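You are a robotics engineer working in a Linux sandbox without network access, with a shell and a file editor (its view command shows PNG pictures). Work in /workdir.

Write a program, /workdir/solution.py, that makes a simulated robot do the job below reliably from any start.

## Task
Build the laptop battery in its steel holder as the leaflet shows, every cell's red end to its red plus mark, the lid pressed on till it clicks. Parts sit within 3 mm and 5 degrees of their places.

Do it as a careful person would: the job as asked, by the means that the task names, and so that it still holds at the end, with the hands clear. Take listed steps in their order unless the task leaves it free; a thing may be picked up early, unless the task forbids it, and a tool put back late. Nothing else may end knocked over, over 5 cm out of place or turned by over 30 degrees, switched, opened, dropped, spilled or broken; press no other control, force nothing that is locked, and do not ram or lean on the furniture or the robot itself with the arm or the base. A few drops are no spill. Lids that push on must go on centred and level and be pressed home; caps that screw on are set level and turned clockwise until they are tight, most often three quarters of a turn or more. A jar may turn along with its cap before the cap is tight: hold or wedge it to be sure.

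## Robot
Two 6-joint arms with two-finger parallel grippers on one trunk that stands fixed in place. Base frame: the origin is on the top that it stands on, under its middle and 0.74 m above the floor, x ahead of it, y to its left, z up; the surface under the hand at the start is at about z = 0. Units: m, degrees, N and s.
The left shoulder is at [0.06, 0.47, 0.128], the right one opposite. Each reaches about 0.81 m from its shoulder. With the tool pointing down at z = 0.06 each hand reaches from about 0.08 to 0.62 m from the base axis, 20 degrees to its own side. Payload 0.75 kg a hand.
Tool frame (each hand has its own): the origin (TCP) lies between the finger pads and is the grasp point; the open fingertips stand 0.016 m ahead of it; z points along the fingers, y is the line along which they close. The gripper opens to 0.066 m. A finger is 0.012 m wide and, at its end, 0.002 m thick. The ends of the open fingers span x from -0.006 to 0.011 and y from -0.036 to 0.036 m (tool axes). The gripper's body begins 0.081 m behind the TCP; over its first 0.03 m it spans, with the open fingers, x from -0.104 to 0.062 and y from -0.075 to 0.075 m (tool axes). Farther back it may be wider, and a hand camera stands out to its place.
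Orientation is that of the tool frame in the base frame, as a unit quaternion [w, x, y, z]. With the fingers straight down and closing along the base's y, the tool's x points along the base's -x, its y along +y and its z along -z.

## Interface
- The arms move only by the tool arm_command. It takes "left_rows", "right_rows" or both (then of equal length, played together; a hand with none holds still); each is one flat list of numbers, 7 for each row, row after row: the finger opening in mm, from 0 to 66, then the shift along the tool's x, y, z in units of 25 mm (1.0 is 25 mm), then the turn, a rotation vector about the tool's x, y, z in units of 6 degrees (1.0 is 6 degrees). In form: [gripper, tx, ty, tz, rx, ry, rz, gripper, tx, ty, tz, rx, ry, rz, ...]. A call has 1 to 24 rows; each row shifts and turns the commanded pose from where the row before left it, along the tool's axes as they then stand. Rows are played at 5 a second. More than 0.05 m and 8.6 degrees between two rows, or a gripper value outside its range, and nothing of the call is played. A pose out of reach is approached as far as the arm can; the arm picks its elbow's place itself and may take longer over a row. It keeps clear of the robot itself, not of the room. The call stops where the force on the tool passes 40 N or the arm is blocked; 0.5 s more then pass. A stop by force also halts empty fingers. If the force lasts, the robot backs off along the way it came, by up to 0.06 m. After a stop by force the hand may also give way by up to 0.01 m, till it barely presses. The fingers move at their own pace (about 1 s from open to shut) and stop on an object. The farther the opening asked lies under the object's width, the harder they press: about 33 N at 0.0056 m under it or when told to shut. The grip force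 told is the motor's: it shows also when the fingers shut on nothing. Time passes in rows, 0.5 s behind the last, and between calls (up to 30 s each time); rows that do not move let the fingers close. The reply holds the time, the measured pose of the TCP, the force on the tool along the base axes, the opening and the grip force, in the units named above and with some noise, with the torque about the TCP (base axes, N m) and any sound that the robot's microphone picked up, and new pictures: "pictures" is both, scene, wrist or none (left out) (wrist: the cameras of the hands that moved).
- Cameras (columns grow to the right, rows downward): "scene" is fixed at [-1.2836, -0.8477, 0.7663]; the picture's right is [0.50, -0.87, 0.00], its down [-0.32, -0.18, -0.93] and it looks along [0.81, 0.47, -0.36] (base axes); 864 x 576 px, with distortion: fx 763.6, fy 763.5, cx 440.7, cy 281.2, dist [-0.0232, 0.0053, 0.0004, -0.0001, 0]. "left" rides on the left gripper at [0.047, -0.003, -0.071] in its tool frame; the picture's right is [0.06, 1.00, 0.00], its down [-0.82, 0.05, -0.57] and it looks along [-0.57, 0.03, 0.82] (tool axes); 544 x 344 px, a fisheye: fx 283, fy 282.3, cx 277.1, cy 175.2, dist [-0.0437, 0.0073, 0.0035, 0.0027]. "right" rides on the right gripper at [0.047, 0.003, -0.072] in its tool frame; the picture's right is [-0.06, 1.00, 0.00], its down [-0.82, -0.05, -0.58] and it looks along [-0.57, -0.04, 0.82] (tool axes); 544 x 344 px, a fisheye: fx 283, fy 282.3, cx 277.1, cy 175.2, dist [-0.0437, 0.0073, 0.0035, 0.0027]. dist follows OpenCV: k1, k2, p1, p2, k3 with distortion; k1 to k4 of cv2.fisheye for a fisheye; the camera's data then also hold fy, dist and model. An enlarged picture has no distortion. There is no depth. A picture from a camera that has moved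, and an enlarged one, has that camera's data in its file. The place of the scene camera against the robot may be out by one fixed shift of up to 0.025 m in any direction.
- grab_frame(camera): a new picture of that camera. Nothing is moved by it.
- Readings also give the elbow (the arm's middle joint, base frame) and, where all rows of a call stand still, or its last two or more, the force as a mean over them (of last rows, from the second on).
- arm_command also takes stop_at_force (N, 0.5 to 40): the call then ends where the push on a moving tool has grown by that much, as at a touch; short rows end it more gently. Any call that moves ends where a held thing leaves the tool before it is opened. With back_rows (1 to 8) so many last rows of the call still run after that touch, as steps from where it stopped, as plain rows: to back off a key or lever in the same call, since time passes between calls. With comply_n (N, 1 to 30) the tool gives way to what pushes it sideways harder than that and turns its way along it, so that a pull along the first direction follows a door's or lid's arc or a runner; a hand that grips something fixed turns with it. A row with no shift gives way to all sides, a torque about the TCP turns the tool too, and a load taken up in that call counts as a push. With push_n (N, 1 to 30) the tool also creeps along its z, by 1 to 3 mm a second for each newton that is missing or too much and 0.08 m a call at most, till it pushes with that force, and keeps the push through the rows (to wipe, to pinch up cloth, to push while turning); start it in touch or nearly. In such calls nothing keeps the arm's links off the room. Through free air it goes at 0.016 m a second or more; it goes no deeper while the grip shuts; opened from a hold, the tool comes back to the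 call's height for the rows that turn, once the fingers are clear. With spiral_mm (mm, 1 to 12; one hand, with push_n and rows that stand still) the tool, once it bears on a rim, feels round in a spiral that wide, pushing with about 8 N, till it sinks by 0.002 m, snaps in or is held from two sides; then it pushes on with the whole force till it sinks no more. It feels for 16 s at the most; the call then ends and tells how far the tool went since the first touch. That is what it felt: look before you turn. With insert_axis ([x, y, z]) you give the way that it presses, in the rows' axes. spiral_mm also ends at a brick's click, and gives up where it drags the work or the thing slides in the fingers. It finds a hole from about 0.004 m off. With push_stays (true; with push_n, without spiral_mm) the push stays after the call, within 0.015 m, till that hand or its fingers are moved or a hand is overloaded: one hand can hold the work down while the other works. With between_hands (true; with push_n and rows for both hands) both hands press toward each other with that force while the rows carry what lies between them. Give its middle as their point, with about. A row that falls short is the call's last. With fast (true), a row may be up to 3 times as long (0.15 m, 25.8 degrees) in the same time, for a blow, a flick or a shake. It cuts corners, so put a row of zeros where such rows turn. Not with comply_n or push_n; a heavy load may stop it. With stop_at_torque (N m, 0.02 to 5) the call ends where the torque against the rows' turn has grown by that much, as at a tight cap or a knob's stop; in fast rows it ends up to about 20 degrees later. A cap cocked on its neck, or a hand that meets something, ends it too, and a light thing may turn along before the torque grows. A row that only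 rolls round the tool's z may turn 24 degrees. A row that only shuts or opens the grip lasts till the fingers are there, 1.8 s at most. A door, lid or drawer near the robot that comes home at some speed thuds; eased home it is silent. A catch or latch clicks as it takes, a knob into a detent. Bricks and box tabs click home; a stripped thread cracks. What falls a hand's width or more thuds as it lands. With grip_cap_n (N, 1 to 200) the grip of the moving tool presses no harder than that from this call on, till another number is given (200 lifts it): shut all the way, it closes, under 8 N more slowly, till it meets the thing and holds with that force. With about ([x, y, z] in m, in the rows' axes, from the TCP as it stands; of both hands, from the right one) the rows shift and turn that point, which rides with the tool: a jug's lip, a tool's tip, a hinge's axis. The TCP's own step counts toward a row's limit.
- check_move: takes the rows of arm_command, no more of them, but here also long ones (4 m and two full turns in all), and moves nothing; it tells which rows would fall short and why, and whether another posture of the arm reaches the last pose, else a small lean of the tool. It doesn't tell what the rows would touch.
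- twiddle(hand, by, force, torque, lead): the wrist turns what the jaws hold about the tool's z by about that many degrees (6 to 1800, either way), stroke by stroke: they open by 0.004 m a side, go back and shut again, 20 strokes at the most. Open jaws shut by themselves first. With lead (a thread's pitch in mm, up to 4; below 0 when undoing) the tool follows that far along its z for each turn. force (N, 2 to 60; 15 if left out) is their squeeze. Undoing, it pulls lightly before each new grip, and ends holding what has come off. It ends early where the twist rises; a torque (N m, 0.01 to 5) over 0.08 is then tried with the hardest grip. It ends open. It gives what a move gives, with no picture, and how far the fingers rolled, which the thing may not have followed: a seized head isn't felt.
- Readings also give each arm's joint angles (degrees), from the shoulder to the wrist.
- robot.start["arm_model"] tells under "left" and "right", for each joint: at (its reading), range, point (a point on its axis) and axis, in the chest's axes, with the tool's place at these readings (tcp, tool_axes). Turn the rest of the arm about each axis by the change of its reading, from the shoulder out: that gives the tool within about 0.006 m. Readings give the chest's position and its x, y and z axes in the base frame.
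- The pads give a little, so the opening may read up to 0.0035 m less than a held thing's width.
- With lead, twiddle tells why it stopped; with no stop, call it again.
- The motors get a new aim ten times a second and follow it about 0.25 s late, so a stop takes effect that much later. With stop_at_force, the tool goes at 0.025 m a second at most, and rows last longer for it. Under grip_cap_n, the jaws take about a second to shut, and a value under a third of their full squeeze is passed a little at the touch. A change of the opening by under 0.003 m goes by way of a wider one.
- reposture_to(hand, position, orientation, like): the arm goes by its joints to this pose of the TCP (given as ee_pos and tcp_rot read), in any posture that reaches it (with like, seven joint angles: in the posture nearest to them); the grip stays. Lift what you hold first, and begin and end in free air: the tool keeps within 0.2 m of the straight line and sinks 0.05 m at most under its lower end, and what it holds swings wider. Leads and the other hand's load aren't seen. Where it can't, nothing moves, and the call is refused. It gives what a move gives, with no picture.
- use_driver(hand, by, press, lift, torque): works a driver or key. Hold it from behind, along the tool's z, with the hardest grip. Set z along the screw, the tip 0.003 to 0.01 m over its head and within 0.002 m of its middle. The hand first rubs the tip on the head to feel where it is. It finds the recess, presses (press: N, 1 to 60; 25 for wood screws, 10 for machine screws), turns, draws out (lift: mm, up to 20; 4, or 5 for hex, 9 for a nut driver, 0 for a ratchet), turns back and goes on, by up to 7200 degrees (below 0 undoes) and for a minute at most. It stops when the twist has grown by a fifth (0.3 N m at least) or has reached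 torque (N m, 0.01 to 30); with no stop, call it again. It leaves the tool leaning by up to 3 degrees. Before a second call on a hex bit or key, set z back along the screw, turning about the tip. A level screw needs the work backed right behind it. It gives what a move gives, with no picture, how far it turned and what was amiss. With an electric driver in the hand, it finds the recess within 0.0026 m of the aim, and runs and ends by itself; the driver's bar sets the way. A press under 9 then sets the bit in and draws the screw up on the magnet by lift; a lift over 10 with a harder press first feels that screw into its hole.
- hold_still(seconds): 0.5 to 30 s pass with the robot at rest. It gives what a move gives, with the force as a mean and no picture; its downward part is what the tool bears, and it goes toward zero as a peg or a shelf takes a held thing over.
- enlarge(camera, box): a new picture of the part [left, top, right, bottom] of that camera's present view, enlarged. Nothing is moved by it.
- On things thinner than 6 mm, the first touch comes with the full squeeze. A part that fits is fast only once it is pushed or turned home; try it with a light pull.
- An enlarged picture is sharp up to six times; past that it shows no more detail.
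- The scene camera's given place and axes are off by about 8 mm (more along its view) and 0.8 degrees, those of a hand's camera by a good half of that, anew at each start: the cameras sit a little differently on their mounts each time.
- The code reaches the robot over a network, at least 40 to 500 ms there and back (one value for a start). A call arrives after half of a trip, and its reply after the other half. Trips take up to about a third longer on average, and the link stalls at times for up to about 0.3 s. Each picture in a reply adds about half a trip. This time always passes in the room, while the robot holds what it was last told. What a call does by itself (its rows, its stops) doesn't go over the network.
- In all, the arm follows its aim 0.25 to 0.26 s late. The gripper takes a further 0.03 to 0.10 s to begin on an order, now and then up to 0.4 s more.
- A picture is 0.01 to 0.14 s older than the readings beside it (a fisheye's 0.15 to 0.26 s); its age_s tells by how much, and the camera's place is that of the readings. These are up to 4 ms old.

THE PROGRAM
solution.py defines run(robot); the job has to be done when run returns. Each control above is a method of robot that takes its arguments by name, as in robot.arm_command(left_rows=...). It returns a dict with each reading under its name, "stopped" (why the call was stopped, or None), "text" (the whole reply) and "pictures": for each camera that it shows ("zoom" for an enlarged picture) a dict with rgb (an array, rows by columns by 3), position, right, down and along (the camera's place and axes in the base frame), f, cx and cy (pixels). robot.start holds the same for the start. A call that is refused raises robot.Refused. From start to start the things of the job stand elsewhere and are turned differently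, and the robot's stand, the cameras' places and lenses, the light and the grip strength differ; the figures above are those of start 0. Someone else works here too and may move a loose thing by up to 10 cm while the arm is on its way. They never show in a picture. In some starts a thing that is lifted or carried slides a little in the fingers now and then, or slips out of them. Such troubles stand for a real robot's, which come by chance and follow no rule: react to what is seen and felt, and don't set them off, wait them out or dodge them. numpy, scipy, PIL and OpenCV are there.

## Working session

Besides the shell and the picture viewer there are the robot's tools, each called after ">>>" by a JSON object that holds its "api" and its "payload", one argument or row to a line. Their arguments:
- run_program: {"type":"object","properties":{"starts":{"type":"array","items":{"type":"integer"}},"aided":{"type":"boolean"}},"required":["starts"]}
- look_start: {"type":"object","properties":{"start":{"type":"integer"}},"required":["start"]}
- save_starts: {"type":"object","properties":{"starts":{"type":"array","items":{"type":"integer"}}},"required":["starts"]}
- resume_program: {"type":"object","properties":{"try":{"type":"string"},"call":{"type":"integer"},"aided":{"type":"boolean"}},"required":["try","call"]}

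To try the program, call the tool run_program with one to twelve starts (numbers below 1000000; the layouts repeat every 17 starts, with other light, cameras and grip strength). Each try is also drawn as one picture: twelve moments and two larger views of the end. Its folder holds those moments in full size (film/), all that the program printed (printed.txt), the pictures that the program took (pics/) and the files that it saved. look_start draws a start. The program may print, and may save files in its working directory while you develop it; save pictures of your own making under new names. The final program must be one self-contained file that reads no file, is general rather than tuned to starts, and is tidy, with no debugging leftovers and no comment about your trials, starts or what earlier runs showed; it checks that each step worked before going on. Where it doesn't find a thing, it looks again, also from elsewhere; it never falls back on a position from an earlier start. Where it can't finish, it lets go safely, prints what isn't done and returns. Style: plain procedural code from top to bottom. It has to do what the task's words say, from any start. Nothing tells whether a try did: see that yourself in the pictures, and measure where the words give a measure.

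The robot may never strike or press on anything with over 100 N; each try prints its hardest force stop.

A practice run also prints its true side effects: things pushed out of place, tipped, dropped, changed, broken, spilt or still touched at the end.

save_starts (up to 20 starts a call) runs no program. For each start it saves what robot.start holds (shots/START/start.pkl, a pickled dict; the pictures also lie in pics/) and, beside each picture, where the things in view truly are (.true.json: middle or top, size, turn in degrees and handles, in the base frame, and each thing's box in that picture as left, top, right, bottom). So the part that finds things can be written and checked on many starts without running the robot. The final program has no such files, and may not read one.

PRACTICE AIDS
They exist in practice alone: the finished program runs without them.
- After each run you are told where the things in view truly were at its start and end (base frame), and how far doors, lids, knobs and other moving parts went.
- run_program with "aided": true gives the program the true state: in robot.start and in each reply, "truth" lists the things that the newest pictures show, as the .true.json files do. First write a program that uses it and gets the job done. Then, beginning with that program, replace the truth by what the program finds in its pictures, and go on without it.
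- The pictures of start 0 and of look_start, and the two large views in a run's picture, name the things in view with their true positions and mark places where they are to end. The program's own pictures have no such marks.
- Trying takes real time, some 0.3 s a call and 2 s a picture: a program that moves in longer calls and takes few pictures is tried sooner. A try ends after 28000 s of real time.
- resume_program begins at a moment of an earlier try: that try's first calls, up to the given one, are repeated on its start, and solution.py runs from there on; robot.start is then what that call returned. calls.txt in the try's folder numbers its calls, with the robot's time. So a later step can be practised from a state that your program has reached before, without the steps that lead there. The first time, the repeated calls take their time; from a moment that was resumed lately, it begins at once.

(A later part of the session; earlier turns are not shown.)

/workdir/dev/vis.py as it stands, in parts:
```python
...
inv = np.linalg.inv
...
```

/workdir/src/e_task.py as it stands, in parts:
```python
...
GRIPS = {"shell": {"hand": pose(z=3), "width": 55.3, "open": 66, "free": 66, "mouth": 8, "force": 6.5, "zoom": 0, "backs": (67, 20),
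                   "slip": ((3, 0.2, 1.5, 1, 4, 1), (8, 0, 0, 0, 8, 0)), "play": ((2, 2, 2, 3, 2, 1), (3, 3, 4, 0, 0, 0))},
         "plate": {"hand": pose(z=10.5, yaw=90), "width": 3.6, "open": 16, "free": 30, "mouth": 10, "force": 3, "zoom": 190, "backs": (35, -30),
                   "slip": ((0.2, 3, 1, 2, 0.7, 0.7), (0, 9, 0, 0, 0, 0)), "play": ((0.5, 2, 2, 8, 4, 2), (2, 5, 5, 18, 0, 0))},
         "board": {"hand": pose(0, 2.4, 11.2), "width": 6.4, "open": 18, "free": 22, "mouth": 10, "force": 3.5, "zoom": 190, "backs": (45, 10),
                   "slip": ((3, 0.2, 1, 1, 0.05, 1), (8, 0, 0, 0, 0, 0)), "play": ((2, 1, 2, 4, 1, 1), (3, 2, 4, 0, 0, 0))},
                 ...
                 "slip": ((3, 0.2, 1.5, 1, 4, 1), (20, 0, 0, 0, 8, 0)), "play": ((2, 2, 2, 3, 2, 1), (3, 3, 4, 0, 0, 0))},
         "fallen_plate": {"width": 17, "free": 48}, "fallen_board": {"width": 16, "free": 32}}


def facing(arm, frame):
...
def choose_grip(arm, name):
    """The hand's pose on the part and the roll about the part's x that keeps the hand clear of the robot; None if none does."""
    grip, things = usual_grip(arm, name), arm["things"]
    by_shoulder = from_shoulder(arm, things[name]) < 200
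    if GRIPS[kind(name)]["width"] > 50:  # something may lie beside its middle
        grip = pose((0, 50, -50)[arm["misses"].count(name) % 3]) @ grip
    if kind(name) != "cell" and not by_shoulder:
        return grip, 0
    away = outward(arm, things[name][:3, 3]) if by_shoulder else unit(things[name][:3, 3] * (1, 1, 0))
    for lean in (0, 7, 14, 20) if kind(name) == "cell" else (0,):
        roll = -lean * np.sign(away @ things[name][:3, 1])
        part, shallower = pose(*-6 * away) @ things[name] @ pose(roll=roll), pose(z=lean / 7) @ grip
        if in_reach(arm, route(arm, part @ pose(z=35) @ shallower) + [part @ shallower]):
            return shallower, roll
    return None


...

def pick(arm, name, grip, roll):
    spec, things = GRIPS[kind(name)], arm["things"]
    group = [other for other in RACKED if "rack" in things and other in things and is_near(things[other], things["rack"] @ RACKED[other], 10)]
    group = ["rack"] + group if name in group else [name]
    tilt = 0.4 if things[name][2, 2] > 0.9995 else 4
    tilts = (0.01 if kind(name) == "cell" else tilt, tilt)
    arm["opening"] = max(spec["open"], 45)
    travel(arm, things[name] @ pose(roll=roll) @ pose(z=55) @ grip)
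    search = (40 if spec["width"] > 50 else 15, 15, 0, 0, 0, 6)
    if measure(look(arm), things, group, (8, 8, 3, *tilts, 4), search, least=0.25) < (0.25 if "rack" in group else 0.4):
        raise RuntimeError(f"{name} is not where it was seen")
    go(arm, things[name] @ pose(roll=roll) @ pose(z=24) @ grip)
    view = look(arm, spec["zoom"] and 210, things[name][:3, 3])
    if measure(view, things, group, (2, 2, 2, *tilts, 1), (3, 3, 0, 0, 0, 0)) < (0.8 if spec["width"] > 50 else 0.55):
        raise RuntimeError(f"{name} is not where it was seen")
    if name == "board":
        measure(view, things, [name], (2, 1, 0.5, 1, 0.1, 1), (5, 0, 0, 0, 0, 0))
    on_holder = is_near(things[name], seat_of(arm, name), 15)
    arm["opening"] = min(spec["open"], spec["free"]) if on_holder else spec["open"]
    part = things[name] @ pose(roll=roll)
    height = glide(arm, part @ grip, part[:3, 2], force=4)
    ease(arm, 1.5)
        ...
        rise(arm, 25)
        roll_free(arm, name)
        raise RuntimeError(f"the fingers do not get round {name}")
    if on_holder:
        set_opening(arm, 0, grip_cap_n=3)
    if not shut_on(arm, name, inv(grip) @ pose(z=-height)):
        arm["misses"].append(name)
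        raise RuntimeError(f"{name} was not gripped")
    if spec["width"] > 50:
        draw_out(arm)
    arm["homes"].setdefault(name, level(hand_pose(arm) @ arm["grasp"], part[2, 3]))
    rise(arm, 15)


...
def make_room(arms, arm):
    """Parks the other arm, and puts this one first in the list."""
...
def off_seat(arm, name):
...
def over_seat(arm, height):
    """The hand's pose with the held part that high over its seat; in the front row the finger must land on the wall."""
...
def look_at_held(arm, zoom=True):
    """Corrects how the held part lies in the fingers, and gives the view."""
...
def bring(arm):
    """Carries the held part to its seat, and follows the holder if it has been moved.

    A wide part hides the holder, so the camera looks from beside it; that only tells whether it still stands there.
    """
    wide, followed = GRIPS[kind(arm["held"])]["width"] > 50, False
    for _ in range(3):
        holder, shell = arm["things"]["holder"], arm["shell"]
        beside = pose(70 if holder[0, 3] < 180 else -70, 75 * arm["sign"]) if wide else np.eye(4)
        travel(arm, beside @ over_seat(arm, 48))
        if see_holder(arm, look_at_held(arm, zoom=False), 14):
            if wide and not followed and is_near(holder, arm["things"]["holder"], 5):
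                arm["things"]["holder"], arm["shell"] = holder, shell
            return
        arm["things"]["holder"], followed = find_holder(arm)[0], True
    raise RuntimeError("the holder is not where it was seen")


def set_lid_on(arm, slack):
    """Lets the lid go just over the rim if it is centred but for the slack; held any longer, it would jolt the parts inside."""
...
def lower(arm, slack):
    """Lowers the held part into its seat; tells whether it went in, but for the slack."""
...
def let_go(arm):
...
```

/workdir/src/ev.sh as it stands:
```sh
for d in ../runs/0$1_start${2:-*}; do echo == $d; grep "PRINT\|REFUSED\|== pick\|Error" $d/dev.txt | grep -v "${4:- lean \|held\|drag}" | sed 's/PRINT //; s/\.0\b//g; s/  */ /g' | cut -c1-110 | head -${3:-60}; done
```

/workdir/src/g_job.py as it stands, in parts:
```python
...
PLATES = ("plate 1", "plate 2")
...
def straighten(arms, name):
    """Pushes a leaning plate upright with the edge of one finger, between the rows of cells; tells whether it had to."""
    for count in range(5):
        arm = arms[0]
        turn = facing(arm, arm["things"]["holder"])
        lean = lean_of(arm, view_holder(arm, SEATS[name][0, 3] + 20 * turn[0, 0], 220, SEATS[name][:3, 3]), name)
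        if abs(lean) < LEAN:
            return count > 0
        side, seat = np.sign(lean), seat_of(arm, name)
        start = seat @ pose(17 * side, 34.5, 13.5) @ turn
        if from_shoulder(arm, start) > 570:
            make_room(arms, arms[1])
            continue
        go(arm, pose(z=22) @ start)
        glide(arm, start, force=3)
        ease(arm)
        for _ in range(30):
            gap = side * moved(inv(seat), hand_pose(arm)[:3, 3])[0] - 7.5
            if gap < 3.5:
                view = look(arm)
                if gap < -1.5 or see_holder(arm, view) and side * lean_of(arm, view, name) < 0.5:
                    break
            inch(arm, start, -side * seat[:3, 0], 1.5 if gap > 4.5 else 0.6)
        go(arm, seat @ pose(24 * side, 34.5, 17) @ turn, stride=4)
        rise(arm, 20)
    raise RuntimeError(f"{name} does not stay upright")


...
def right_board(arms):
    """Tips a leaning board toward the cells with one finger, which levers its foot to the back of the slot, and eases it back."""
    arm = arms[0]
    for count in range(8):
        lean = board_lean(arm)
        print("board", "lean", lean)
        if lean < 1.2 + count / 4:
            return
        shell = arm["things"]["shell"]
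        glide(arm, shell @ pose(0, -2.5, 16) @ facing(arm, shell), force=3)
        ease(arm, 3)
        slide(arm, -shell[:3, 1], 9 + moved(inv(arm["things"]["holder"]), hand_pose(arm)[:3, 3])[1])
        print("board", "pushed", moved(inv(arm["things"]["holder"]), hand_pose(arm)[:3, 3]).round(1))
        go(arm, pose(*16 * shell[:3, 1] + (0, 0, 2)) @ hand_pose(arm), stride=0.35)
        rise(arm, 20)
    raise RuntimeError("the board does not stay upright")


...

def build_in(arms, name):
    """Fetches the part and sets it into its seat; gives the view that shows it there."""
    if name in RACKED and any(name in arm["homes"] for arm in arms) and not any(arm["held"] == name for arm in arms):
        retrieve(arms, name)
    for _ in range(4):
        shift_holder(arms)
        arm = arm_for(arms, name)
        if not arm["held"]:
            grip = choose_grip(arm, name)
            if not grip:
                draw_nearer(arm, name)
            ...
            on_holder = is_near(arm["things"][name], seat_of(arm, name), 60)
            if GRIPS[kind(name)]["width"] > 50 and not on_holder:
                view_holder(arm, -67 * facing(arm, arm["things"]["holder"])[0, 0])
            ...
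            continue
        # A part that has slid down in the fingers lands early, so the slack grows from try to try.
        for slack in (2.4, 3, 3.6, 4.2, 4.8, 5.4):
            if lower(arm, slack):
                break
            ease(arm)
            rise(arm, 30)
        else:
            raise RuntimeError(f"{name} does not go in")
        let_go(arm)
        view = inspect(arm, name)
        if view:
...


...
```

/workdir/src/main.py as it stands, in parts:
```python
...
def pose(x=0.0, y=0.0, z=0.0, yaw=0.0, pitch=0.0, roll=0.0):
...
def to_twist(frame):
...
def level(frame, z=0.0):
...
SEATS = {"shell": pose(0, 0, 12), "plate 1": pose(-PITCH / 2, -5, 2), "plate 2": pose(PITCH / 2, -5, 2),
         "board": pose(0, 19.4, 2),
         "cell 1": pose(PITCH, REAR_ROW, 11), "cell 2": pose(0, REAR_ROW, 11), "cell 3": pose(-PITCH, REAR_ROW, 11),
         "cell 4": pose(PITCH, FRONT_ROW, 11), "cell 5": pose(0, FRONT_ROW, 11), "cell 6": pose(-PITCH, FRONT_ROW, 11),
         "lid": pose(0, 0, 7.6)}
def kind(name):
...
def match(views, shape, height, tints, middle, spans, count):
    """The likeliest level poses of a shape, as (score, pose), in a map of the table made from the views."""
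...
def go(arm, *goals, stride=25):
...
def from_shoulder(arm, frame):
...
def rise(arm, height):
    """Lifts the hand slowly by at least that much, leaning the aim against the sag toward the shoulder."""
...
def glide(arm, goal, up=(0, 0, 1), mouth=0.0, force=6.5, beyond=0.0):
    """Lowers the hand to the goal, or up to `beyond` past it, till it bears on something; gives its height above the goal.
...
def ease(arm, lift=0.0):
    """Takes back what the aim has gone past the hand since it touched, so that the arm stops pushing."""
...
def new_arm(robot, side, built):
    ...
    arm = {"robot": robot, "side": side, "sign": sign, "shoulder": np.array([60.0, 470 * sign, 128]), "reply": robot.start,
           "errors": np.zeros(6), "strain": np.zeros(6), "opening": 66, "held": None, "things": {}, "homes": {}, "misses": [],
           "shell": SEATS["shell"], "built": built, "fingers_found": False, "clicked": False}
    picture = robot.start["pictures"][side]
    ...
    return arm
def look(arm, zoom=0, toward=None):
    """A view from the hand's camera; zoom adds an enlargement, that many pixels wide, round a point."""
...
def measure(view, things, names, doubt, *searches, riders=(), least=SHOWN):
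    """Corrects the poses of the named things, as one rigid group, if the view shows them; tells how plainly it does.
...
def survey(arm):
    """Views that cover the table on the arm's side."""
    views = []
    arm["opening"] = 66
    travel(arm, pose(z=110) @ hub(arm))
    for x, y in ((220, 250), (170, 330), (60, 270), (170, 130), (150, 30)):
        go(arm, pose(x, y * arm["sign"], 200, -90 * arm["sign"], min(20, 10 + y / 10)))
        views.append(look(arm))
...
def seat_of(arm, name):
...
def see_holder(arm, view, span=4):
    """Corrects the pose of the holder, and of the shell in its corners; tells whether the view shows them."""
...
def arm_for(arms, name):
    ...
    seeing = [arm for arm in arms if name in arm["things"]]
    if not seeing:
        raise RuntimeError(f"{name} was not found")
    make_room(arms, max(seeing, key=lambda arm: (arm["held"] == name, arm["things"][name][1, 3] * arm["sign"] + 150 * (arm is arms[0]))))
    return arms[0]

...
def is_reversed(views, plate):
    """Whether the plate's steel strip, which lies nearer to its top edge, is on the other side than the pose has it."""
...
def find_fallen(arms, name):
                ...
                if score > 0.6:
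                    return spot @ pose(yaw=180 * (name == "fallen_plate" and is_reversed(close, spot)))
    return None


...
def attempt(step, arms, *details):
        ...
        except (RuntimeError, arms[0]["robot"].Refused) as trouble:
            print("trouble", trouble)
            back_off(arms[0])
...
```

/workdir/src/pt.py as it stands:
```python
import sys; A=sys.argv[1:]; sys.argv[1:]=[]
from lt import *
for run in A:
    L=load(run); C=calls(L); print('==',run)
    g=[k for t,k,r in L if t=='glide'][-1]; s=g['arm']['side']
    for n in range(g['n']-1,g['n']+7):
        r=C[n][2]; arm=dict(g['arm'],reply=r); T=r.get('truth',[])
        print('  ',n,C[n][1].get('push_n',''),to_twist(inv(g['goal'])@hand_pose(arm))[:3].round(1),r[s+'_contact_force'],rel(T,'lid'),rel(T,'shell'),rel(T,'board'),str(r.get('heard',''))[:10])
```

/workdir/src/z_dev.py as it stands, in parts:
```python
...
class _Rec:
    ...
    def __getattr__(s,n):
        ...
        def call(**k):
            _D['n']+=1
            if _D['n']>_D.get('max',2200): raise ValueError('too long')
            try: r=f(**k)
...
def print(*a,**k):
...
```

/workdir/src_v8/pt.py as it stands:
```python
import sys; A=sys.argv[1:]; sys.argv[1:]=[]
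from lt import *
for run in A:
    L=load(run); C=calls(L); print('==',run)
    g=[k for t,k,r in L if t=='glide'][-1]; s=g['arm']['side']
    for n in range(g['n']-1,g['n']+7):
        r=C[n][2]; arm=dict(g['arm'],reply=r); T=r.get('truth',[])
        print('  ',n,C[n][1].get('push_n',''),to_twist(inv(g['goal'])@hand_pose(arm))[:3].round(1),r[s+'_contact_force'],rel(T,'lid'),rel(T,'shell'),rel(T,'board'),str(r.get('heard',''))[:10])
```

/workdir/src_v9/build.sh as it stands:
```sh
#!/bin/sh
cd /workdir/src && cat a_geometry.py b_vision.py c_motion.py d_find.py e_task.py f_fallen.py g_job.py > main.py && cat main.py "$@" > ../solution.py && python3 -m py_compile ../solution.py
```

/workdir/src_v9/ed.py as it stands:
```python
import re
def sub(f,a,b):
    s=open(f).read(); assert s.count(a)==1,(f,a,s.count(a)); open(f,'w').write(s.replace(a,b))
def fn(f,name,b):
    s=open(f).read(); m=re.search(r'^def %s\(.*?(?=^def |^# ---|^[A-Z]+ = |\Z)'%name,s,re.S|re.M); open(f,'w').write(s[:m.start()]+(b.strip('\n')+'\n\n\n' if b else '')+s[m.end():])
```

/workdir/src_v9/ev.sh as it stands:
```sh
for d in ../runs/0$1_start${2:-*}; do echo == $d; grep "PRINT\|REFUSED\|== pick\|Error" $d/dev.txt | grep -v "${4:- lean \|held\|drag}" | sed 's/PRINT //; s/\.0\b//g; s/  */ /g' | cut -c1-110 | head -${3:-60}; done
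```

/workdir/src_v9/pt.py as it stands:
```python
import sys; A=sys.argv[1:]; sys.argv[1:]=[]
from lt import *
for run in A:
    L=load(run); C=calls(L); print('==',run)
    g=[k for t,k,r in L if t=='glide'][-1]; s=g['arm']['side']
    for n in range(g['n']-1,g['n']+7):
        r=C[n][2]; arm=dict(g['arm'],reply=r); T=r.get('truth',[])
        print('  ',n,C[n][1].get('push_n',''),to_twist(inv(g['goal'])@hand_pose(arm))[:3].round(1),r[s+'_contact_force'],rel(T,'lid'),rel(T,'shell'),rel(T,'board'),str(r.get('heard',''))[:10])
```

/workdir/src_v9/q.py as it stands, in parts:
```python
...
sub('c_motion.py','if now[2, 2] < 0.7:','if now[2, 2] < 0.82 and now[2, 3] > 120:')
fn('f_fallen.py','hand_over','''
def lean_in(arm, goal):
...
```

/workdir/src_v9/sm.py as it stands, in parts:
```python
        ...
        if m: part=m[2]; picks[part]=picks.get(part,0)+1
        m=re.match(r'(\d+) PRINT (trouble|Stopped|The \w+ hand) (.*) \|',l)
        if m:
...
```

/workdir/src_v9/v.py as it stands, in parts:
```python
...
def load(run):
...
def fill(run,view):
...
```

```bash
cd /workdir/src; python3 -W ignore pt.py 48:89 48:92 48:90 48:84; sh ev.sh 48 89 100 "held\|drag" | tail -12;  sh ev.sh 48 92 100 "held\|drag" | tail -12
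```

```text
== 48:89
   893  [0.6 0.1 1.6] [0.4, 0.5, 1.7] li(1,-1,29,y0,t0) sh(1,-1,18,y0,t0) bo(-0,21,22,y0,t3) 
   894  [0.8 0.1 1.5] [-0.1, 0.2, 7.8] li(1,-1,29,y0,t0) sh(1,-1,18,y0,t0) bo(-0,21,22,y0,t4) 
   895 10 [ 1.7 -0.4  1.2] [1.0, 0.7, 12.2] li(-0,-1,29,y0,t0) sh(-0,-1,18,y0,t0) bo(-0,21,22,y0,t4) 
   896 19 [ 1.2 -0.   0.5] [-0.1, 0.8, 20.9] li(-0,-1,28,y0,t0) sh(-0,-1,18,y0,t0) bo(-0,21,22,y0,t4) snap
   897 8 [0.8 0.1 0.5] [0.3, 1.2, 9.5] li(1,-1,28,y0,t0) sh(1,-1,18,y0,t0) bo(-0,21,22,y0,t4) 
   898 1 [0.4 0.2 0.4] [0.1, -2.6, 2.3] li(1,-1,28,y0,t0) sh(1,-1,18,y0,t0) bo(1,21,22,y0,t5) 
   899  [0.4 0.2 0.4] [0.2, -0.6, 2.4] li(1,-1,28,y0,t0) sh(1,-1,18,y0,t0) bo(1,21,22,y0,t5) 
   900  [0.1 0.3 0.4] [-0.4, -3.0, 2.0] li(1,-1,28,y0,t0) sh(1,-1,18,y0,t0) bo(1,21,22,y0,t5) 
== 48:92
   1462  [-0.2  2.2  1.9] [0.1, -0.1, 0.3] li(-1,0,29,y0,t0) sh(-1,0,18,y0,t0) bo(-1,22,22,y0,t1) 
   1463  [-0.4  1.9  1.5] [-1.4, -3.7, 3.9] li(-1,0,29,y0,t0) sh(-1,0,18,y0,t0) bo(-1,22,22,y0,t1) 
   1464 10 [0.1 1.3 1.5] [-0.3, -1.6, 11.1] li(-2,2,29,y0,t0) sh(-1,1,18,y0,t0) bo(-0,23,22,y0,t2) 
   1465 19 [-0.3  1.5  0.3] [-0.3, 0.0, 22.4] li(0,1,28,y0,t0) sh(0,1,18,y0,t0) bo(0,22,22,y0,t3) snap
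   1466 8 [-0.3  1.6  0.3] [-0.6, -3.2, 9.0] li(0,1,28,y0,t0) sh(0,1,18,y0,t0) bo(0,22,22,y0,t3) 
   1467 1 [-0.5  1.7  0.6] [-1.0, -5.1, 3.1] li(0,1,28,y0,t0) sh(0,1,18,y0,t0) bo(0,22,22,y0,t4) 
   1468  [-0.6  1.7  0.6] [-0.8, -4.5, 0.8] li(0,1,28,y0,t0) sh(0,1,18,y0,t0) bo(0,22,22,y0,t4) 
   1469  [-0.5  1.6  0.7] [-0.9, -3.6, -0.1] li(0,1,28,y0,t0) sh(0,1,18,y0,t0) bo(0,22,22,y0,t4) 
== 48:90
   1392  [0.4 0.5 1.1] [-0.5, -5.1, 2.3] li(0,0,29,y0,t0) sh(0,0,18,y0,t0) bo(0,22,22,y0,t2) 
   1393  [1.  0.3 1.2] [-1.2, -4.3, 3.8] li(-1,0,29,y0,t0) sh(0,0,18,y0,t0) bo(-1,22,22,y0,t2) 
   1394 10 [1.4 0.1 1. ] [0.1, -2.5, 11.4] li(-1,0,29,y0,t0) sh(0,0,18,y0,t0) bo(-1,22,22,y0,t2) 
   1395 19 [0.8 0.2 0. ] [0.1, -2.8, 21.0] li(0,0,28,y0,t0) sh(0,0,18,y0,t0) bo(-1,22,22,y0,t2) snap
   1396 8 [ 0.9  0.3 -0. ] [0.4, -5.4, 11.5] li(0,0,28,y0,t0) sh(0,0,18,y0,t0) bo(-1,22,22,y0,t3) 
   1397 1 [ 1.5  0.2 -0. ] [-0.2, -6.6, 3.1] li(0,0,28,y0,t0) sh(0,0,18,y0,t0) bo(-1,22,22,y0,t3) 
   1398  [ 1.7  0.  -0. ] [0.1, -5.1, 3.1] li(0,0,28,y0,t0) sh(0,0,18,y0,t0) bo(-1,22,22,y0,t3) 
   1399  [ 1.9  0.  -0. ] [-0.7, -3.4, 2.1] li(0,0,28,y0,t0) sh(0,0,18,y0,t0) bo(-1,22,22,y0,t3) 
== 48:84
   987  [-0.4 -0.4  2.1] [0.5, 0.2, 1.1] li(0,-1,29,y0,t0) sh(0,-1,18,y0,t0) bo(0,21,22,y0,t0) 
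   988  [-0.6 -0.5  1.5] [0.7, 1.9, 3.4] li(0,-1,29,y0,t0) sh(0,-1,18,y0,t0) bo(0,21,22,y0,t0) 
   989 10 [ 0.1 -0.2  1.2] [0.4, 0.3, 11.5] li(-1,-1,29,y0,t0) sh(0,-1,18,y0,t0) bo(0,21,22,y0,t0) 
   990 19 [-0.   0.1  0.5] [-0.6, 3.0, 21.2] li(0,-1,28,y0,t0) sh(0,-1,18,y0,t0) bo(0,21,22,y0,t0) snap
   991 8 [-0.3 -0.   0.5] [-0.3, -1.5, 9.9] li(0,-1,28,y0,t0) sh(0,-1,18,y0,t0) bo(0,21,22,y0,t1) 
   992 1 [-0.4  0.   0.5] [-0.5, -1.9, 2.4] li(0,-1,28,y0,t0) sh(0,-1,18,y0,t0) bo(0,21,22,y0,t1) 
   993  [-0.5  0.   0.5] [0.3, -2.8, 2.7] li(0,-1,28,y0,t0) sh(0,-1,18,y0,t0) bo(0,21,22,y0,t1) 
   994  [-0.5  0.   0.5] [-0.6, -3.1, 1.3] li(0,-1,28,y0,t0) sh(0,-1,18,y0,t0) bo(0,21,22,y0,t1) 
718 == pick cell 6 left roll 20 d=145 t= 1169
775 cell 6 seated [ 0. -0.2 2.4 -0. 0.9 -0.1] 2.9 | (0,-1,z23,t23)
778 board lean 5.93 | (-0,1,z22,t6)
810 board pushed [-4.2 -9. 25.9] | (0,0,z22,t1)
816 board lean 1.12 | (1,1,z22,t2)
819 plate 1 lean 0.1 | (0,-0,z23,t0)
822 plate 2 lean 0.3 | (1,-1,z23,t0)
826 == pick lid right roll 0 d=187 t= 1339.7
866 lid release -0.4 0.4 0.02 9.6 | (-0,-1,z36,t1)
872 lid seated [ 0.8 -0.1 1.2 0.4 0.2 0.1] 1.7 | (1,-1,z29,t0)
908 lid seated [ 0.9 -0.7 -0.2 0.2 0.2 0. ] 0.3 | (1,-1,z28,t0)
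908 The battery is built and its lid has clicked. | 
1327 plate 1 lean 0.2 | (-0,1,z23,t0)
1330 plate 2 lean 1.5 | (0,-0,z23,t5)
1354 plate 2 lean -0.4 | (-2,1,z23,t0)
1359 plate 2 lean -0.1 | (-2,1,z23,t0)
1362 board lean 0.39 | (-1,3,z22,t1)
1365 plate 1 lean -0 | (-1,1,z23,t0)
1368 plate 2 lean -0 | (-2,1,z23,t0)
1371 == pick lid right roll 0 d=219 t= 1907.1
1437 lid release -0 -0 -0.18 8.9 | (-1,1,z37,t1)
1443 lid seated [-1. 0.1 1.4 -0.1 0.1 0.1] 1.7 | (-1,0,z29,t0)
1476 lid seated [-0.7 0.5 0.4 -0.2 -0. 0.1] 0.6 | (0,1,z28,t0)
1476 The battery is built and its lid has clicked. | 
```

```bash
cd /workdir/src; sh ev.sh 48 86 100 "drag" | awk '$1>700' | head -70; sh ev.sh 48 87 100 "drag" | grep "cell 2"
```

```text
== ../runs/048_start86
722 cell 5 held [ 0.6 -1.1 5.7 -0.4 -0. 0.1] | (2,-1,z28,t17)
728 cell 5 seated [-0. -0.7 3.9 -0. -4.1 -1.6] 6.1 | (0,-0,z26,t14)
729 == pick cell 5 right roll -0 d=448 t= 980.9
775 cell 5 held [ 1.9 -1.4 16.2 -0.2 -1.4 0.1] | (3,-1,z38,t17)
798 cell 5 held [ 1.3 -2.1 15.2 -0.5 -3.6 0.2] | (2,-2,z37,t17)
819 cell 5 held [ 0.6 -1.4 15.5 -0.3 -2.8 -0. ] | (2,-1,z37,t17)
845 cell 5 held [ 2.3 -1.6 11.5 -0.2 -9.3 0.1] | (3,-1,z34,t19)
851 cell 5 seated [ -0. -0.8 8.7 0. -14.2 -2.1] 16.6 | (0,-0,z31,t19)
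852 == pick cell 5 right roll -0 d=448 t= 1114.8
897 cell 5 held [ 1.8 -1.3 15. -0.5 -2.1 -0.1] | (2,0,z38,t13)
922 cell 5 held [ 2.6 -1.4 14.6 -0.5 -3.9 -0.1] | (4,-1,z37,t14)
944 cell 5 held [ 1. -1.2 14.2 -0.3 -4.7 -0. ] | (2,-1,z36,t14)
966 cell 5 held [ 1.3 -0.7 15.3 -0.1 -3.4 -0. ] | (2,0,z37,t13)
987 cell 5 held [ 1.6 -1.2 15.2 -0.4 -2.6 -0. ] | (2,-1,z37,t13)
1009 cell 5 held [ 1.2 -1.3 14.7 -0.4 -4.1 -0.3] | (2,-1,z37,t13)
1011 trouble cell 5 does not go in | 
1031 cell 5 held [ 2.4 -1.2 15.2 0.3 -2.5 0.2] | (4,-1,z38,t12)
1055 cell 5 held [ 0. -1.1 14.8 0.2 -3.8 0.1] | (0,-0,z37,t13)
1076 cell 5 held [-0.2 -0.9 15.2 -0.2 -2.6 -0. ] | (0,-0,z37,t13)
1098 cell 5 held [ 0.4 -0.8 15.5 -0.3 -2.6 0. ] | (1,-0,z37,t13)
1121 cell 5 held [ 0.9 -1.8 15.1 -0.3 -2.7 0.1] | (2,-1,z38,t13)
1144 cell 5 held [ 0.3 -1.5 15.1 -0.3 -2.8 0.1] | (2,-1,z37,t13)
1146 trouble cell 5 does not go in | 
1164 cell 5 held [ 1.2 -0.7 16.2 0.4 -1.3 0.1] | (1,-0,z39,t12)
1187 cell 5 held [ 0.4 -1.8 15.7 -0.1 -2.5 -0.1] | (2,-1,z38,t13)
1210 cell 5 held [ 0.5 -1. 15.5 -0.2 -2.5 0. ] | (2,-1,z38,t13)
1233 cell 5 held [ 1. -0.9 15.2 -0.2 -2.8 0. ] | (3,-1,z38,t13)
1256 cell 5 held [ 0.5 -1.1 15.1 -0.3 -3.1 0.1] | (2,-1,z37,t13)
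1280 cell 5 held [ 0.7 -1.6 13.3 -0.5 -5.8 -0.1] | (2,-2,z36,t14)
1286 cell 5 seated [ -0. -0.9 7.8 0. -13.8 -2.3] 15.4 | (-1,-0,z31,t22)
1287 == pick cell 5 right roll -0 d=448 t= 1572
1334 cell 5 held [ 3.2 -1.1 13.5 -0.6 -5.5 -0.2] | (5,-0,z36,t17)
1356 cell 5 held [ 1.6 -1. 15.4 -0.4 -2.8 -0.1] | (3,-1,z38,t16)
1384 cell 5 held [ 0.8 -0.8 5. -0.3 -2.4 -0.1] | (1,-0,z27,t16)
1390 cell 5 seated [-0. -0.7 3.5 0. -4.1 -1.3] 5.8 | (0,-0,z26,t23)
1391 == pick cell 5 right roll -0 d=448 t= 1685.2
1443 cell 5 held [ 0.7 -1.6 6.4 -0.4 1. 0.1] | (-0,-1,z28,t35)
1449 cell 5 seated [-0. -0.3 0.2 -0. 0.5 -0. ] 0.5 | (-1,0,z23,t45)
1449 plate 1 lean -1.7 | (-1,1,z23,t7)
1452 plate 1 lean -1.5 | (-1,1,z23,t7)
1479 plate 1 lean -1.7 | (-1,1,z23,t7)
1481 plate 1 lean -1.4 | (-1,1,z22,t6)
1483 plate 1 lean -1.2 | (-1,1,z22,t5)
1485 plate 1 lean -0.6 | (-1,1,z22,t3)
1487 plate 1 lean 0.7 | (-0,1,z22,t2)
1492 plate 1 lean 0.8 | (-0,1,z23,t2)
1547 == pick cell 6 right roll 14 d=164 t= 1864.5
1598 cell 6 held [ 0.4 -1. 5. -0.4 0.4 -0.2] | (-0,-0,z27,t13)
1604 cell 6 seated [-0. -0.3 0.5 0. -1. -0.1] 1 | (-0,-0,z23,t11)
1607 board lean 7.71 | (-1,4,z22,t7)
1642 board pushed [-2.8 -9.3 27.3] | (-1,2,z23,t6)
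1648 board lean -0.2 | (-0,2,z23,t0)
1651 plate 1 lean -1.2 | (-1,0,z23,t0)
1679 plate 1 lean 1 | (-1,0,z22,t2)
1684 plate 1 lean 0.2 | (-1,0,z23,t0)
1687 plate 2 lean -0.1 | (-1,0,z23,t0)
1690 board lean 0.24 | (-0,2,z22,t0)
1693 plate 1 lean 0.2 | (-1,0,z23,t0)
1696 plate 2 lean -0 | (-1,0,z23,t0)
1699 == pick lid left roll 0 d=255 t= 2059.4
1703 trouble lid is not where it was seen | 
417 == pick cell 2 left roll 0 d=236 t= 634.9
466 cell 2 held [ 2.3 0.5 12.8 0.7 -7.3 -0.1] | (3,1,z35,t8)
492 cell 2 held [ 1.6 0.2 11.9 1. -8.3 0.1] | (1,0,z34,t9)
517 cell 2 held [ 0.3 0.5 13.5 1.5 -5.3 -0.1] | (1,1,z36,t7)
540 cell 2 held [ 0. -0.1 14.8 0.6 -2.8 -0.4] | (0,0,z37,t4)
562 cell 2 held [ 0.9 -0.2 14.8 0.6 -2.5 -0.4] | (1,0,z37,t3)
586 cell 2 held [ 1.6 0.3 14.7 0.7 -3.3 -0. ] | (2,0,z37,t4)
588 trouble cell 2 does not go in | 
607 cell 2 held [ 0.9 -0.4 16.2 0.5 0. -0.2] | (1,0,z39,t1)
630 cell 2 held [ 0.3 0.2 14.6 1.2 -3.1 -0.1] | (1,0,z37,t4)
657 cell 2 held [-0.7 -0.2 9.4 0.6 -2.1 -0.1] | (0,0,z32,t3)
663 cell 2 seated [-0. -0.4 -0.2 0. -0. 0.1] -0.2 | (0,-1,z23,t1)
```

```bash
cd /workdir/src; python3 - <<'E'
import glob,re,collections,numpy as np
S=collections.defaultdict(list)
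for f in glob.glob('../runs/04[0-8]_*/dev.txt'):
    for l in open(f):
        m=re.match(r'\d+ PRINT board lean (\S+) \|.*t(\d+)\)',l)
        if m: S[int(m[2])].append(float(m[1]))
for k in sorted(S): print(k,len(S[k]),np.percentile(S[k],[0,10,50,90,100]).round(1))
E
awk '$1>=987 && $1<=1025' ../runs/048_start93/dev.txt | grep -v "lid 1 0\.[0-3]" | cut -c1-140; awk '$1>=1699 && $1<=1720' ../runs/048_start86/dev.txt | grep -v "lid 1 0\.[0-3]" | cut -c1-140 | head; python3 -W ignore v.py 48:93 1002 1004 48:86 1701 1703
```

```text
0 55 [-1.3 -1.1 -0.4  0.2  1. ]
1 21 [-0.9 -0.   0.4  1.2  1.3]
2 8 [-1.3  0.4  2.   2.7  2.8]
3 10 [2.4 2.6 3.1 3.7 3.7]
4 8 [3.8 3.8 4.5 4.8 4.9]
5 3 [5.  5.  5.  5.2 5.2]
6 13 [5.8 6.  6.7 7.8 8. ]
7 49 [5.6 5.9 6.9 7.4 7.7]
987 opening (66,) 65.9 0.0
987 PRINT trouble induced | 
998 match ('black',) [(0.86, 152, -220, -93), (0.72, -37, -435, 12), (0.5, 95, -417, 3), (0.46, 125, -352, 63)] 0.5s
998 measure lid 1 0.86 [-0.5  1.3 -0.1  0.   0.  -0.5] 0.0s
1000 measure holder 2 0.93 [-0.  -0.3  0.7 -0.1 -0.1 -0.1] 0.3s
1000 measure holder 1 0.94 [-0.1 -0.1 -0.   0.   0.  -0. ] 0.1s
1000 measure shell 1 0.92 [ 0.1  0.1 -0.  -0.   0.   0. ] 0.2s
1000 == pick lid right roll 0 d=267 t= 1337.1
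1002 measure lid 1 0.72 [-0.9  0.1  2.1  0.   0.  -0.3] 0.4s
1004 PRINT trouble lid is not where it was seen | 
1016 match ('black',) [(0.85, 152, -220, -93), (0.72, -42, -435, 12), (0.52, 90, -415, 3), (0.45, 120, -352, -120)] 0.5s
1016 measure lid 1 0.95 [-0.6  1.4  1.2  0.  -0.  -0.5] 0.0s
1016 measure lid 1 0.43 [ 0.5 -1.4  1.1  0.   0.  -0.5] 0.0s
1018 measure holder 2 0.87 [-2.3  0.4  0.2 -0.1 -0.1 -0. ] 0.4s
1018 measure holder 1 0.98 [ 0.2 -0.1 -0.   0.   0.  -0. ] 0.1s
1018 measure shell 1 0.76 [-0.2  0.2 -0.  -0.   0.  -0. ] 0.2s
1018 == pick lid right roll 0 d=267 t= 1368.8
1020 measure lid 1 0.77 [-0.5  0.3  0.7  0.  -0.  -0.4] 0.6s
1022 PRINT trouble lid is not where it was seen | 
1699 measure holder 2 0.90 [-1.5 -0.6 -2.3  0.2  0.2 -0. ] 0.2s
1699 measure holder 1 0.97 [ 0.3  0.2  0.  -0.   0.   0. ] 0.0s
1699 measure shell 1 0.87 [-0.3 -0.4  0.   0.   0.  -0. ] 0.1s
1699 == pick lid left roll 0 d=255 t= 2059.4
1701 measure lid 1 0.66 [-8.6  1.7 -3.9 -6.   2.1 -0.1] 0.6s
1703 PRINT trouble lid is not where it was seen | 
1715 match ('black',) [(0.89, 160, 237, 89), (0.7, 2, 420, 168), (0.59, -135, 452, 165), (0.51, -137, 27, -87)] 0.5s
1715 measure lid 1 0.98 [-0.1  1.7 -3.3  0.   0.   0.9] 0.0s
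1715 measure lid 1 0.69 [ 0.1 -1.7 -3.3 -0.   0.   0.9] 0.0s
1715 measure lid 1 0.41 [-3.2 -6.4  1.1  0.  -0.  -1.1] 0.0s
```

View /workdir/pics/m1.png

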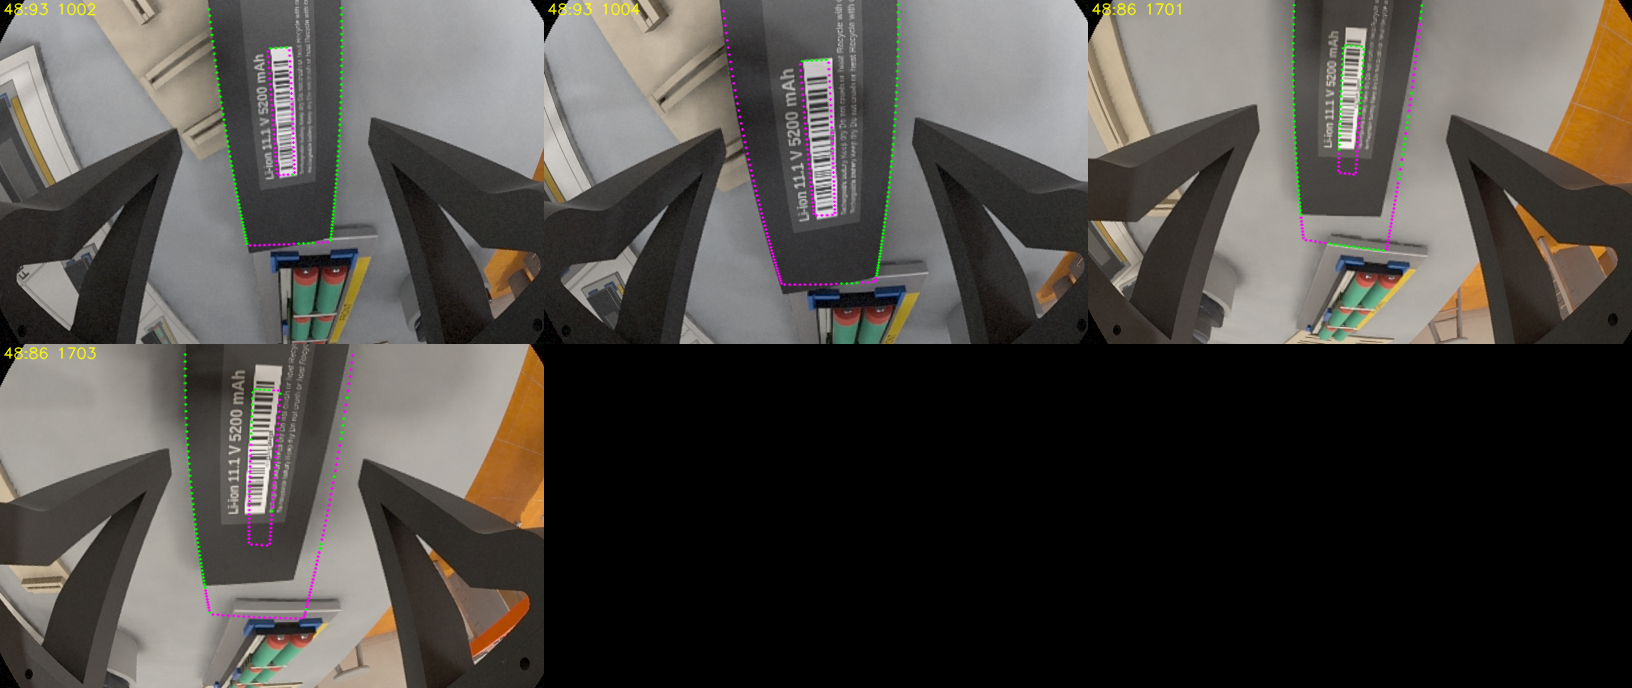

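```bash
cd /workdir/src; cat > tl.py <<'E'
from v import *
for run,ns in (('48:93',(1002,1020,1038)),('48:86',(1701,)),('48:89',range(80,130))):
    L=load(run); th=None
    for t,k,r in L:
        if t=='measure' and k['names'][0] in('lid','shell') and (k['n'] in ns and k['doubt'][0]==8 and k['spans'][0][0]==40):
            v=fill(run,k['view']); th=dict(k['after']); n=k['names'][0]
            s=measure(v,th,[n],(4,4,6,8,8,2),(6,4,0,16,0,0),least=r); print(run,k['n'],round(r,2),round(s,2),to_twist(inv(k['after'][n])@th[n]))
        elif t=='measure' and th and k['doubt'][0]==2:
            v=fill(run,k['view']); print('   second',round(r,2),measure(v,th,[n],(2,2,2,4,4,1),(3,3,0,0,0,0))); th=None
E
python3 -W ignore tl.py;  awk '$1>=80 && $1<=160' ../runs/048_start89/dev.txt | grep "glide\|pick\|PRINT\|opening"| cut -c1-140
```

```text
48:93 1002 0.72 0.98 [ 0.38  1.3   2.45 10.98  0.03  0.01]
   second 0.2 0.9230160759588737
48:93 1020 0.77 0.99 [ 0.34  1.3   2.29 10.99  0.02 -0.  ]
   second 0.22 0.9370890422980895
48:93 1038 0.73 0.98 [ 0.37  1.28  2.48 10.92  0.04 -0.  ]
   second 0.22 0.9383510936850957
48:86 1701 0.66 0.67 [ 1.22  0.08 -0.58 -0.86  0.96  0.27]
   second 0.33 0.3131951420352645
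48:89 95 0.82 0.98 [ 0.57  0.61  5.35 14.08 -0.74 -0.46]
   second 0.8 0.9758528339406308
48:89 126 0.91 0.91 [-0.   -0.01  0.01 -0.07  0.07  0.  ]
   second 0.92 0.9207386646460354
80 opening (66,) 65.9 0.1
80 PRINT trouble induced | 
93 == pick shell right roll 0 d=239 t= 199.6
107 glide 10 steps h=7.4 [-0.2  0.3  7.4 -0.3  0.  -0.2] [ 1.1 -1.6  5.6]
109 opening (0,) 0.0 20.5
109 PRINT trouble shell was not gripped | 
110 opening (66,) 65.69999999999999 0.1
124 == pick shell right roll 0 d=239 t= 260.9
142 glide 14 steps h=3.2 [ 0.6  0.8  3.2 -0.1 -0.3 -0.1] [-1.2 -0.9  5.2]
144 opening (0,) 54.0 25.9
```

```bash
cd /workdir/src; python3 - <<'E'
from ed import *
sub('e_task.py','''    tilt = 0.4 if things[name][2, 2] > 0.9995 else 4
    tilts = (0.01 if kind(name) == "cell" else tilt, tilt)
''','')
sub('e_task.py','''    search = (40 if spec["width"] > 50 else 15, 15, 0, 0, 0, 6)
    if measure(look(arm), things, group, (8, 8, 3, *tilts, 4), search, least=0.25) < (0.25 if "rack" in group else 0.4):
        raise RuntimeError(f"{name} is not where it was seen")
''','''    view, search = look(arm), (40 if name in WIDE else 15, 15, 0, 0, 0, 6)
    score = measure(view, things, group, (8, 8, 3, *tilt_doubt(things, name), 4), search, least=0.25)
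    if score < (0.25 if "rack" in group else 0.4):
        raise RuntimeError(f"{name} is not where it was seen")
    if name in WIDE:  # one side of it may rest on something
        measure(view, things, group, (4, 4, 6, 8, 8, 2), (6, 4, 0, 16, 0, 0), least=max(score + 0.06, 0.85))
''')
sub('e_task.py','''(2, 2, 2, *tilts, 1), (3, 3, 0, 0, 0, 0)) < (0.8 if spec["width"] > 50 else 0.55):''','''(2, 2, 2, *tilt_doubt(things, name), 1), (3, 3, 0, 0, 0, 0)) < (0.8 if name in WIDE else 0.55):''')
sub('e_task.py','''def pick(arm, name, grip, roll):
''','''def tilt_doubt(things, name):
    """How unsure a part's roll and pitch are: little if it lies level."""
    tilt = 0.4 if things[name][2, 2] > 0.9995 else 4
    return 0.01 if kind(name) == "cell" else tilt, tilt


def pick(arm, name, grip, roll):
    """Looks at the part from two heights, grips it and lifts it."""
''')
sub('e_task.py','''    if spec["width"] > 50:
''','''    if name in WIDE:
''')
sub('e_task.py','if GRIPS[kind(name)]["width"] > 50:','if name in WIDE:')
sub('e_task.py','GRIPS[kind(arm["held"])]["width"] > 50, False','arm["held"] in WIDE, False')
sub('g_job.py','GRIPS[kind(name)]["width"] > 50','name in WIDE')
sub('e_task.py','''"fallen_board": {"width": 16, "free": 32}}
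''','''"fallen_board": {"width": 16, "free": 32}}
WIDE = ("shell", "lid")
''')
fn('e_task.py','lower','''def lower(arm, failures):
    """Lowers the held part into its seat; tells whether it went in.

    A part that has slid down in the fingers lands early, so the slack grows with each failure. A cell that has
    landed on a plate is tipped up at that end, and is then lowered a little farther from it.
    """
    name, slack = arm["held"], 2.4 + 0.6 * failures
    spec, cell = GRIPS[kind(name)], kind(name) == "cell"
    aside = 1.2 * np.sign(off_seat(arm, name)[4]) if cell and failures else 0
    go(arm, over_seat(arm, 34 if cell else 27), stride=10)
    view = look_at_held(arm)
    if name not in WIDE:
        see_holder(arm, view)
    if name == "lid":
        return set_lid_on(arm, slack / 5)
    goal = pose(*aside * seat_of(arm, name)[:3, 0]) @ over_seat(arm, 0)
    height = glide(arm, goal, mouth=spec["mouth"], force=spec["force"], beyond=3)
    if not cell:
        return height < slack
    look_at_held(arm)
    off = off_seat(arm, name)
    print(name, "held", off.round(1))
    return off[2] < 8 + slack and abs(off[4]) < 12
''')
sub('g_job.py','''        # A part that has slid down in the fingers lands early, so the slack grows from try to try.
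        for slack in (2.4, 3, 3.6, 4.2, 4.8, 5.4):
            if lower(arm, slack):
                break
            ease(arm)
            rise(arm, 30)
        else:
            raise RuntimeError(f"{name} does not go in")
        let_go(arm)
''','''        set_in(arms)
''')
sub('g_job.py','''def build_in(arms, name):''','''def set_in(arms):
    """Sets the held part into its seat and lets it go; if a cell stays out, the other hand sees to the plates."""
    arm, other = arms
    for failures in range(6):
        if failures == 3 and kind(arm["held"]) == "cell":
            make_room(arms, other)
            for plate in PLATES:
                straighten(arms, plate)
            make_room(arms, arm)
            bring(arm)
        if lower(arm, failures):
            let_go(arm)
            return
        ease(arm)
        rise(arm, 30)
    raise RuntimeError(f"{arm['held']} does not go in")


def build_in(arms, name):''')
sub('g_job.py','''        if from_shoulder(arm, start) > 570:
''','''        if from_shoulder(arm, start) > 570 and not arms[1]["held"]:
''')
sub('g_job.py','if lean < 1.2 + count / 4:','if lean < 0.6 + count / 4:')
E
./build.sh z_dev.py; sh ev.sh 48 85 100 "held\| lean " | head -24; sh ev.sh 48 95 14 "held\| lean ";  sh ev.sh 48 91 14 "held\| lean "; grep -h -B1 "PRINT plate . seated" ../runs/048_*/dev.txt | grep -v "^--" | paste - - | awk '{print $6, $NF}' | tr '\n' ';'
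```

```text
== ../runs/048_start85
0 plan {np.str_('far')}
114 induced push [161. -3. -0. 0. 0. -75.]
176 induced push [167. -24. -0. 0. 0. -76.]
230 induced push [172. -40. -1. -0. -0. -76.]
285 induced push [178. -59. -1. -0. -0. -77.]
345 pushed holder [173. -44. 0. 0. -0. -76.] | 
398 pushed holder [170. -23. 0. 0. -0. -76.] | 
452 pushed holder [167. -0. -0. 0. 0. -76.] | 
460 == pick shell right roll 0 d=210 t= 812.2
514 shell seated [-1. 0.6 -0.4 0.3 0. -0. ] -0.2 | (0,0,z18,t0)
514 == pick plate 1 right roll 0 d=339 t= 905.8
517 trouble plate 1 is not where it was seen | 
528 == pick plate 1 right roll 0 d=297 t= 940.5
586 plate 1 seated [-0.1 -0.7 1.1 -0.4 -0.7 0.1] 1.2 | (1,-1,z23,t0)
586 == pick plate 2 right roll 0 d=259 t= 1045.7
642 plate 2 seated [-0.2 0.6 1.2 -0.2 -0.6 0. ] 1.3 | (-1,1,z23,t0)
643 == pick board right roll 0 d=181 t= 1144.3
738 board seated [-1.5 0.3 1.2 0.5 -0.2 0. ] 1.3 | (1,3,z22,t1)
740 == pick cell 1 left roll -0 d=270 t= 794
797 cell 1 seated [-0. 0.3 0.8 -0. 0.8 0.1] 1.2 | (1,1,z23,t2)
798 == pick cell 2 left roll 0 d=245 t= 1397.4
855 cell 2 seated [-0. -0.6 0.6 -0. 0.6 0.1] 1 | (1,-1,z23,t2)
856 == pick cell 3 left roll 0 d=226 t= 1493
== ../runs/048_start95
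0 plan {np.str_('shell')}
14 trouble the holder is not where it was seen | 
125 pushed holder [ 93. 19. -0. -0. -0. -74.] | 
188 pushed holder [ 97. 18. -0. 0. 0. -82.] | 
254 pushed holder [122. 29. 0. -0. -0. -74.] | 
256 == pick shell right roll 0 d=237 t= 392.9
279 induced drop shell 18 26 [ 144.85 -131.95 73.26]
280 trouble induced | 
293 == pick shell right roll 0 d=350 t= 455.6
348 shell seated [-0.1 0.2 -0.1 0.6 -0.2 0.2] 0.6 | (-0,-0,z18,t0)
348 == pick plate 1 right roll 0 d=374 t= 522.4
410 plate 1 seated [-0.1 -0.5 0.6 -0.2 -1.6 0.1] 0.7 | (0,-0,z23,t0)
410 == pick plate 2 right roll 0 d=344 t= 606.1
467 plate 2 seated [-0. 0.1 0.4 0.2 -1.7 0.1] 0.5 | (0,1,z23,t0)
== ../runs/048_start91
0 plan {np.str_('far')}
108 induced push [126. 4. -0. -0. -0. -88.]
163 induced push [128. -18. -1. -0. -0. -88.]
218 induced push [131. -39. -0. -0. -0. -88.]
273 induced push [135. -59. -1. -0. -0. -89.]
335 pushed holder [132. -43. -0. 0. 0. -89.] | 
391 pushed holder [134. -21. -0. 0. 0. -88.] | 
400 == pick shell right roll -0 d=194 t= 657.6
455 shell seated [-0.5 -0.5 -0.3 0.5 -0.2 0. ] 0.2 | (-0,-1,z18,t0)
455 == pick plate 1 right roll 0 d=302 t= 745.1
510 plate 1 seated [-0.1 -0.3 0.5 0.1 -0.8 -0. ] 0.6 | (-0,-2,z23,t0)
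510 == pick plate 2 right roll 0 d=265 t= 833.3
566 plate 2 seated [-0. -0.4 0.3 -0. -0.9 0.1] 0.3 | (1,-1,z23,t0)
567 == pick board right roll 0 d=188 t= 924.1
0.72 (1,-2,z23,t0);0.67 (2,-2,z27,t18);0.77 (1,-1,z23,t0);0.79 (1,-1,z23,t0);0.86 (-1,1,z23,t0);0.71 (-1,0,z23,t0);0.65 (-1,2,z23,t0);0.74 (0,-1,z23,t0);0.72 (0,-1,z23,t6);0.58 (-2,-2,z28,t17);0.50 (-0,-4,z28,t17);0.65 (-0,-0,z22,t9);0.78 (-0,-1,z23,t0);0.81 (-1,1,z23,t0);0.72 (-1,-2,z23,t0);0.76 (1,-0,z23,t0);0.67 (-0,-1,z22,t9);0.80 (-0,-2,z23,t0);0.73 (1,-1,z23,t0);0.62 (0,-1,z23,t0);0.64 (-2,-3,z27,t18);0.51 (1,-2,z27,t16);0.64 (2,-2,z23,t6);0.77 (-1,-2,z23,t0);0.79 (1,-1,z23,t0);0.70 (0,1,z23,t0);0.72 (1,1,z23,t8);0.68 (0,-0,z23,t0);0.77 (0,1,z23,t0);
```

```bash
cd /workdir/src; python3 - <<'E'
from ed import *
import re
sub('d_find.py','''    """Views that cover the table on the arm's side."""
    views = []
''','''    """Views that cover the table on the arm's side, from other places after each search in vain."""
    views, shift = [], (0, 35, -20)[arm["in_vain"] % 3]
''')
sub('d_find.py','go(arm, pose(x, y * arm["sign"], 200,','go(arm, pose(x + shift, y * arm["sign"], 200,')
sub('d_find.py','''"homes": {}, "misses": [],
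           "shell": SEATS["shell"], "built": built, "fingers_found": False, "clicked": False}''','''"homes": {},
           "shell": SEATS["shell"], "built": built, "misses": [], "in_vain": 0, "fingers_found": False, "clicked": False}''')
sub('e_task.py','''    if not seeing:
''','''    if not seeing:
        for arm in arms:
            arm["in_vain"] += 1
''')
sub('f_fallen.py','''                    return spot @ pose(yaw=180 * (name == "fallen_plate" and is_reversed(close, spot)))
''','''                    return spot @ pose(yaw=180 * (name == "fallen_plate" and is_reversed(close, spot)))
        arm["in_vain"] += 1
''')
sub('g_job.py','print("trouble", trouble)','print("Trouble:", trouble)')
for f in 'c_motion d_find e_task f_fallen g_job'.split():
    s=open(f+'.py').read()
    s=re.sub(r'^( +print\((?!f"|"The |"Trouble).*\))$',r'\1  # dev',s,flags=re.M); open(f+'.py','w').write(s)
s=open('sm.py').read().replace('(trouble|','(trouble|Trouble:|'); open('sm.py','w').write(s)
E
cat > build.sh <<'E'
#!/bin/sh
cd /workdir/src && cat a_geometry.py b_vision.py c_motion.py d_find.py e_task.py f_fallen.py g_job.py > main.py
if [ $# -eq 0 ]; then grep -v "  # dev$" main.py > ../solution.py; else cat main.py "$@" > ../solution.py; fi
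python3 -m py_compile ../solution.py
E
./build.sh; grep -n "print" ../solution.py; grep -c "# dev" main.py; python3 -m pyflakes ../solution.py 2>&1 | head; awk 'length>140' ../solution.py | wc -l; wc ../solution.py; sed -i "s/_D.get('max',2200)/_D.get('max',1900)/" z_dev.py; ./build.sh z_dev.py
```

```text
1512:            print("Trouble:", trouble)
1547:        print("The battery is built and its lid has clicked.")
1549:        print(f"Stopped, as {trouble}. Not done:", ", ".join([name for name in SEATS if name not in built] + ["pressing the lid on"]))
1554:            print(f"The {arm['side']} hand is not clear: {trouble}")
9
python3.13: No module named pyflakes
5
 1554 10116 76722 ../solution.py
```

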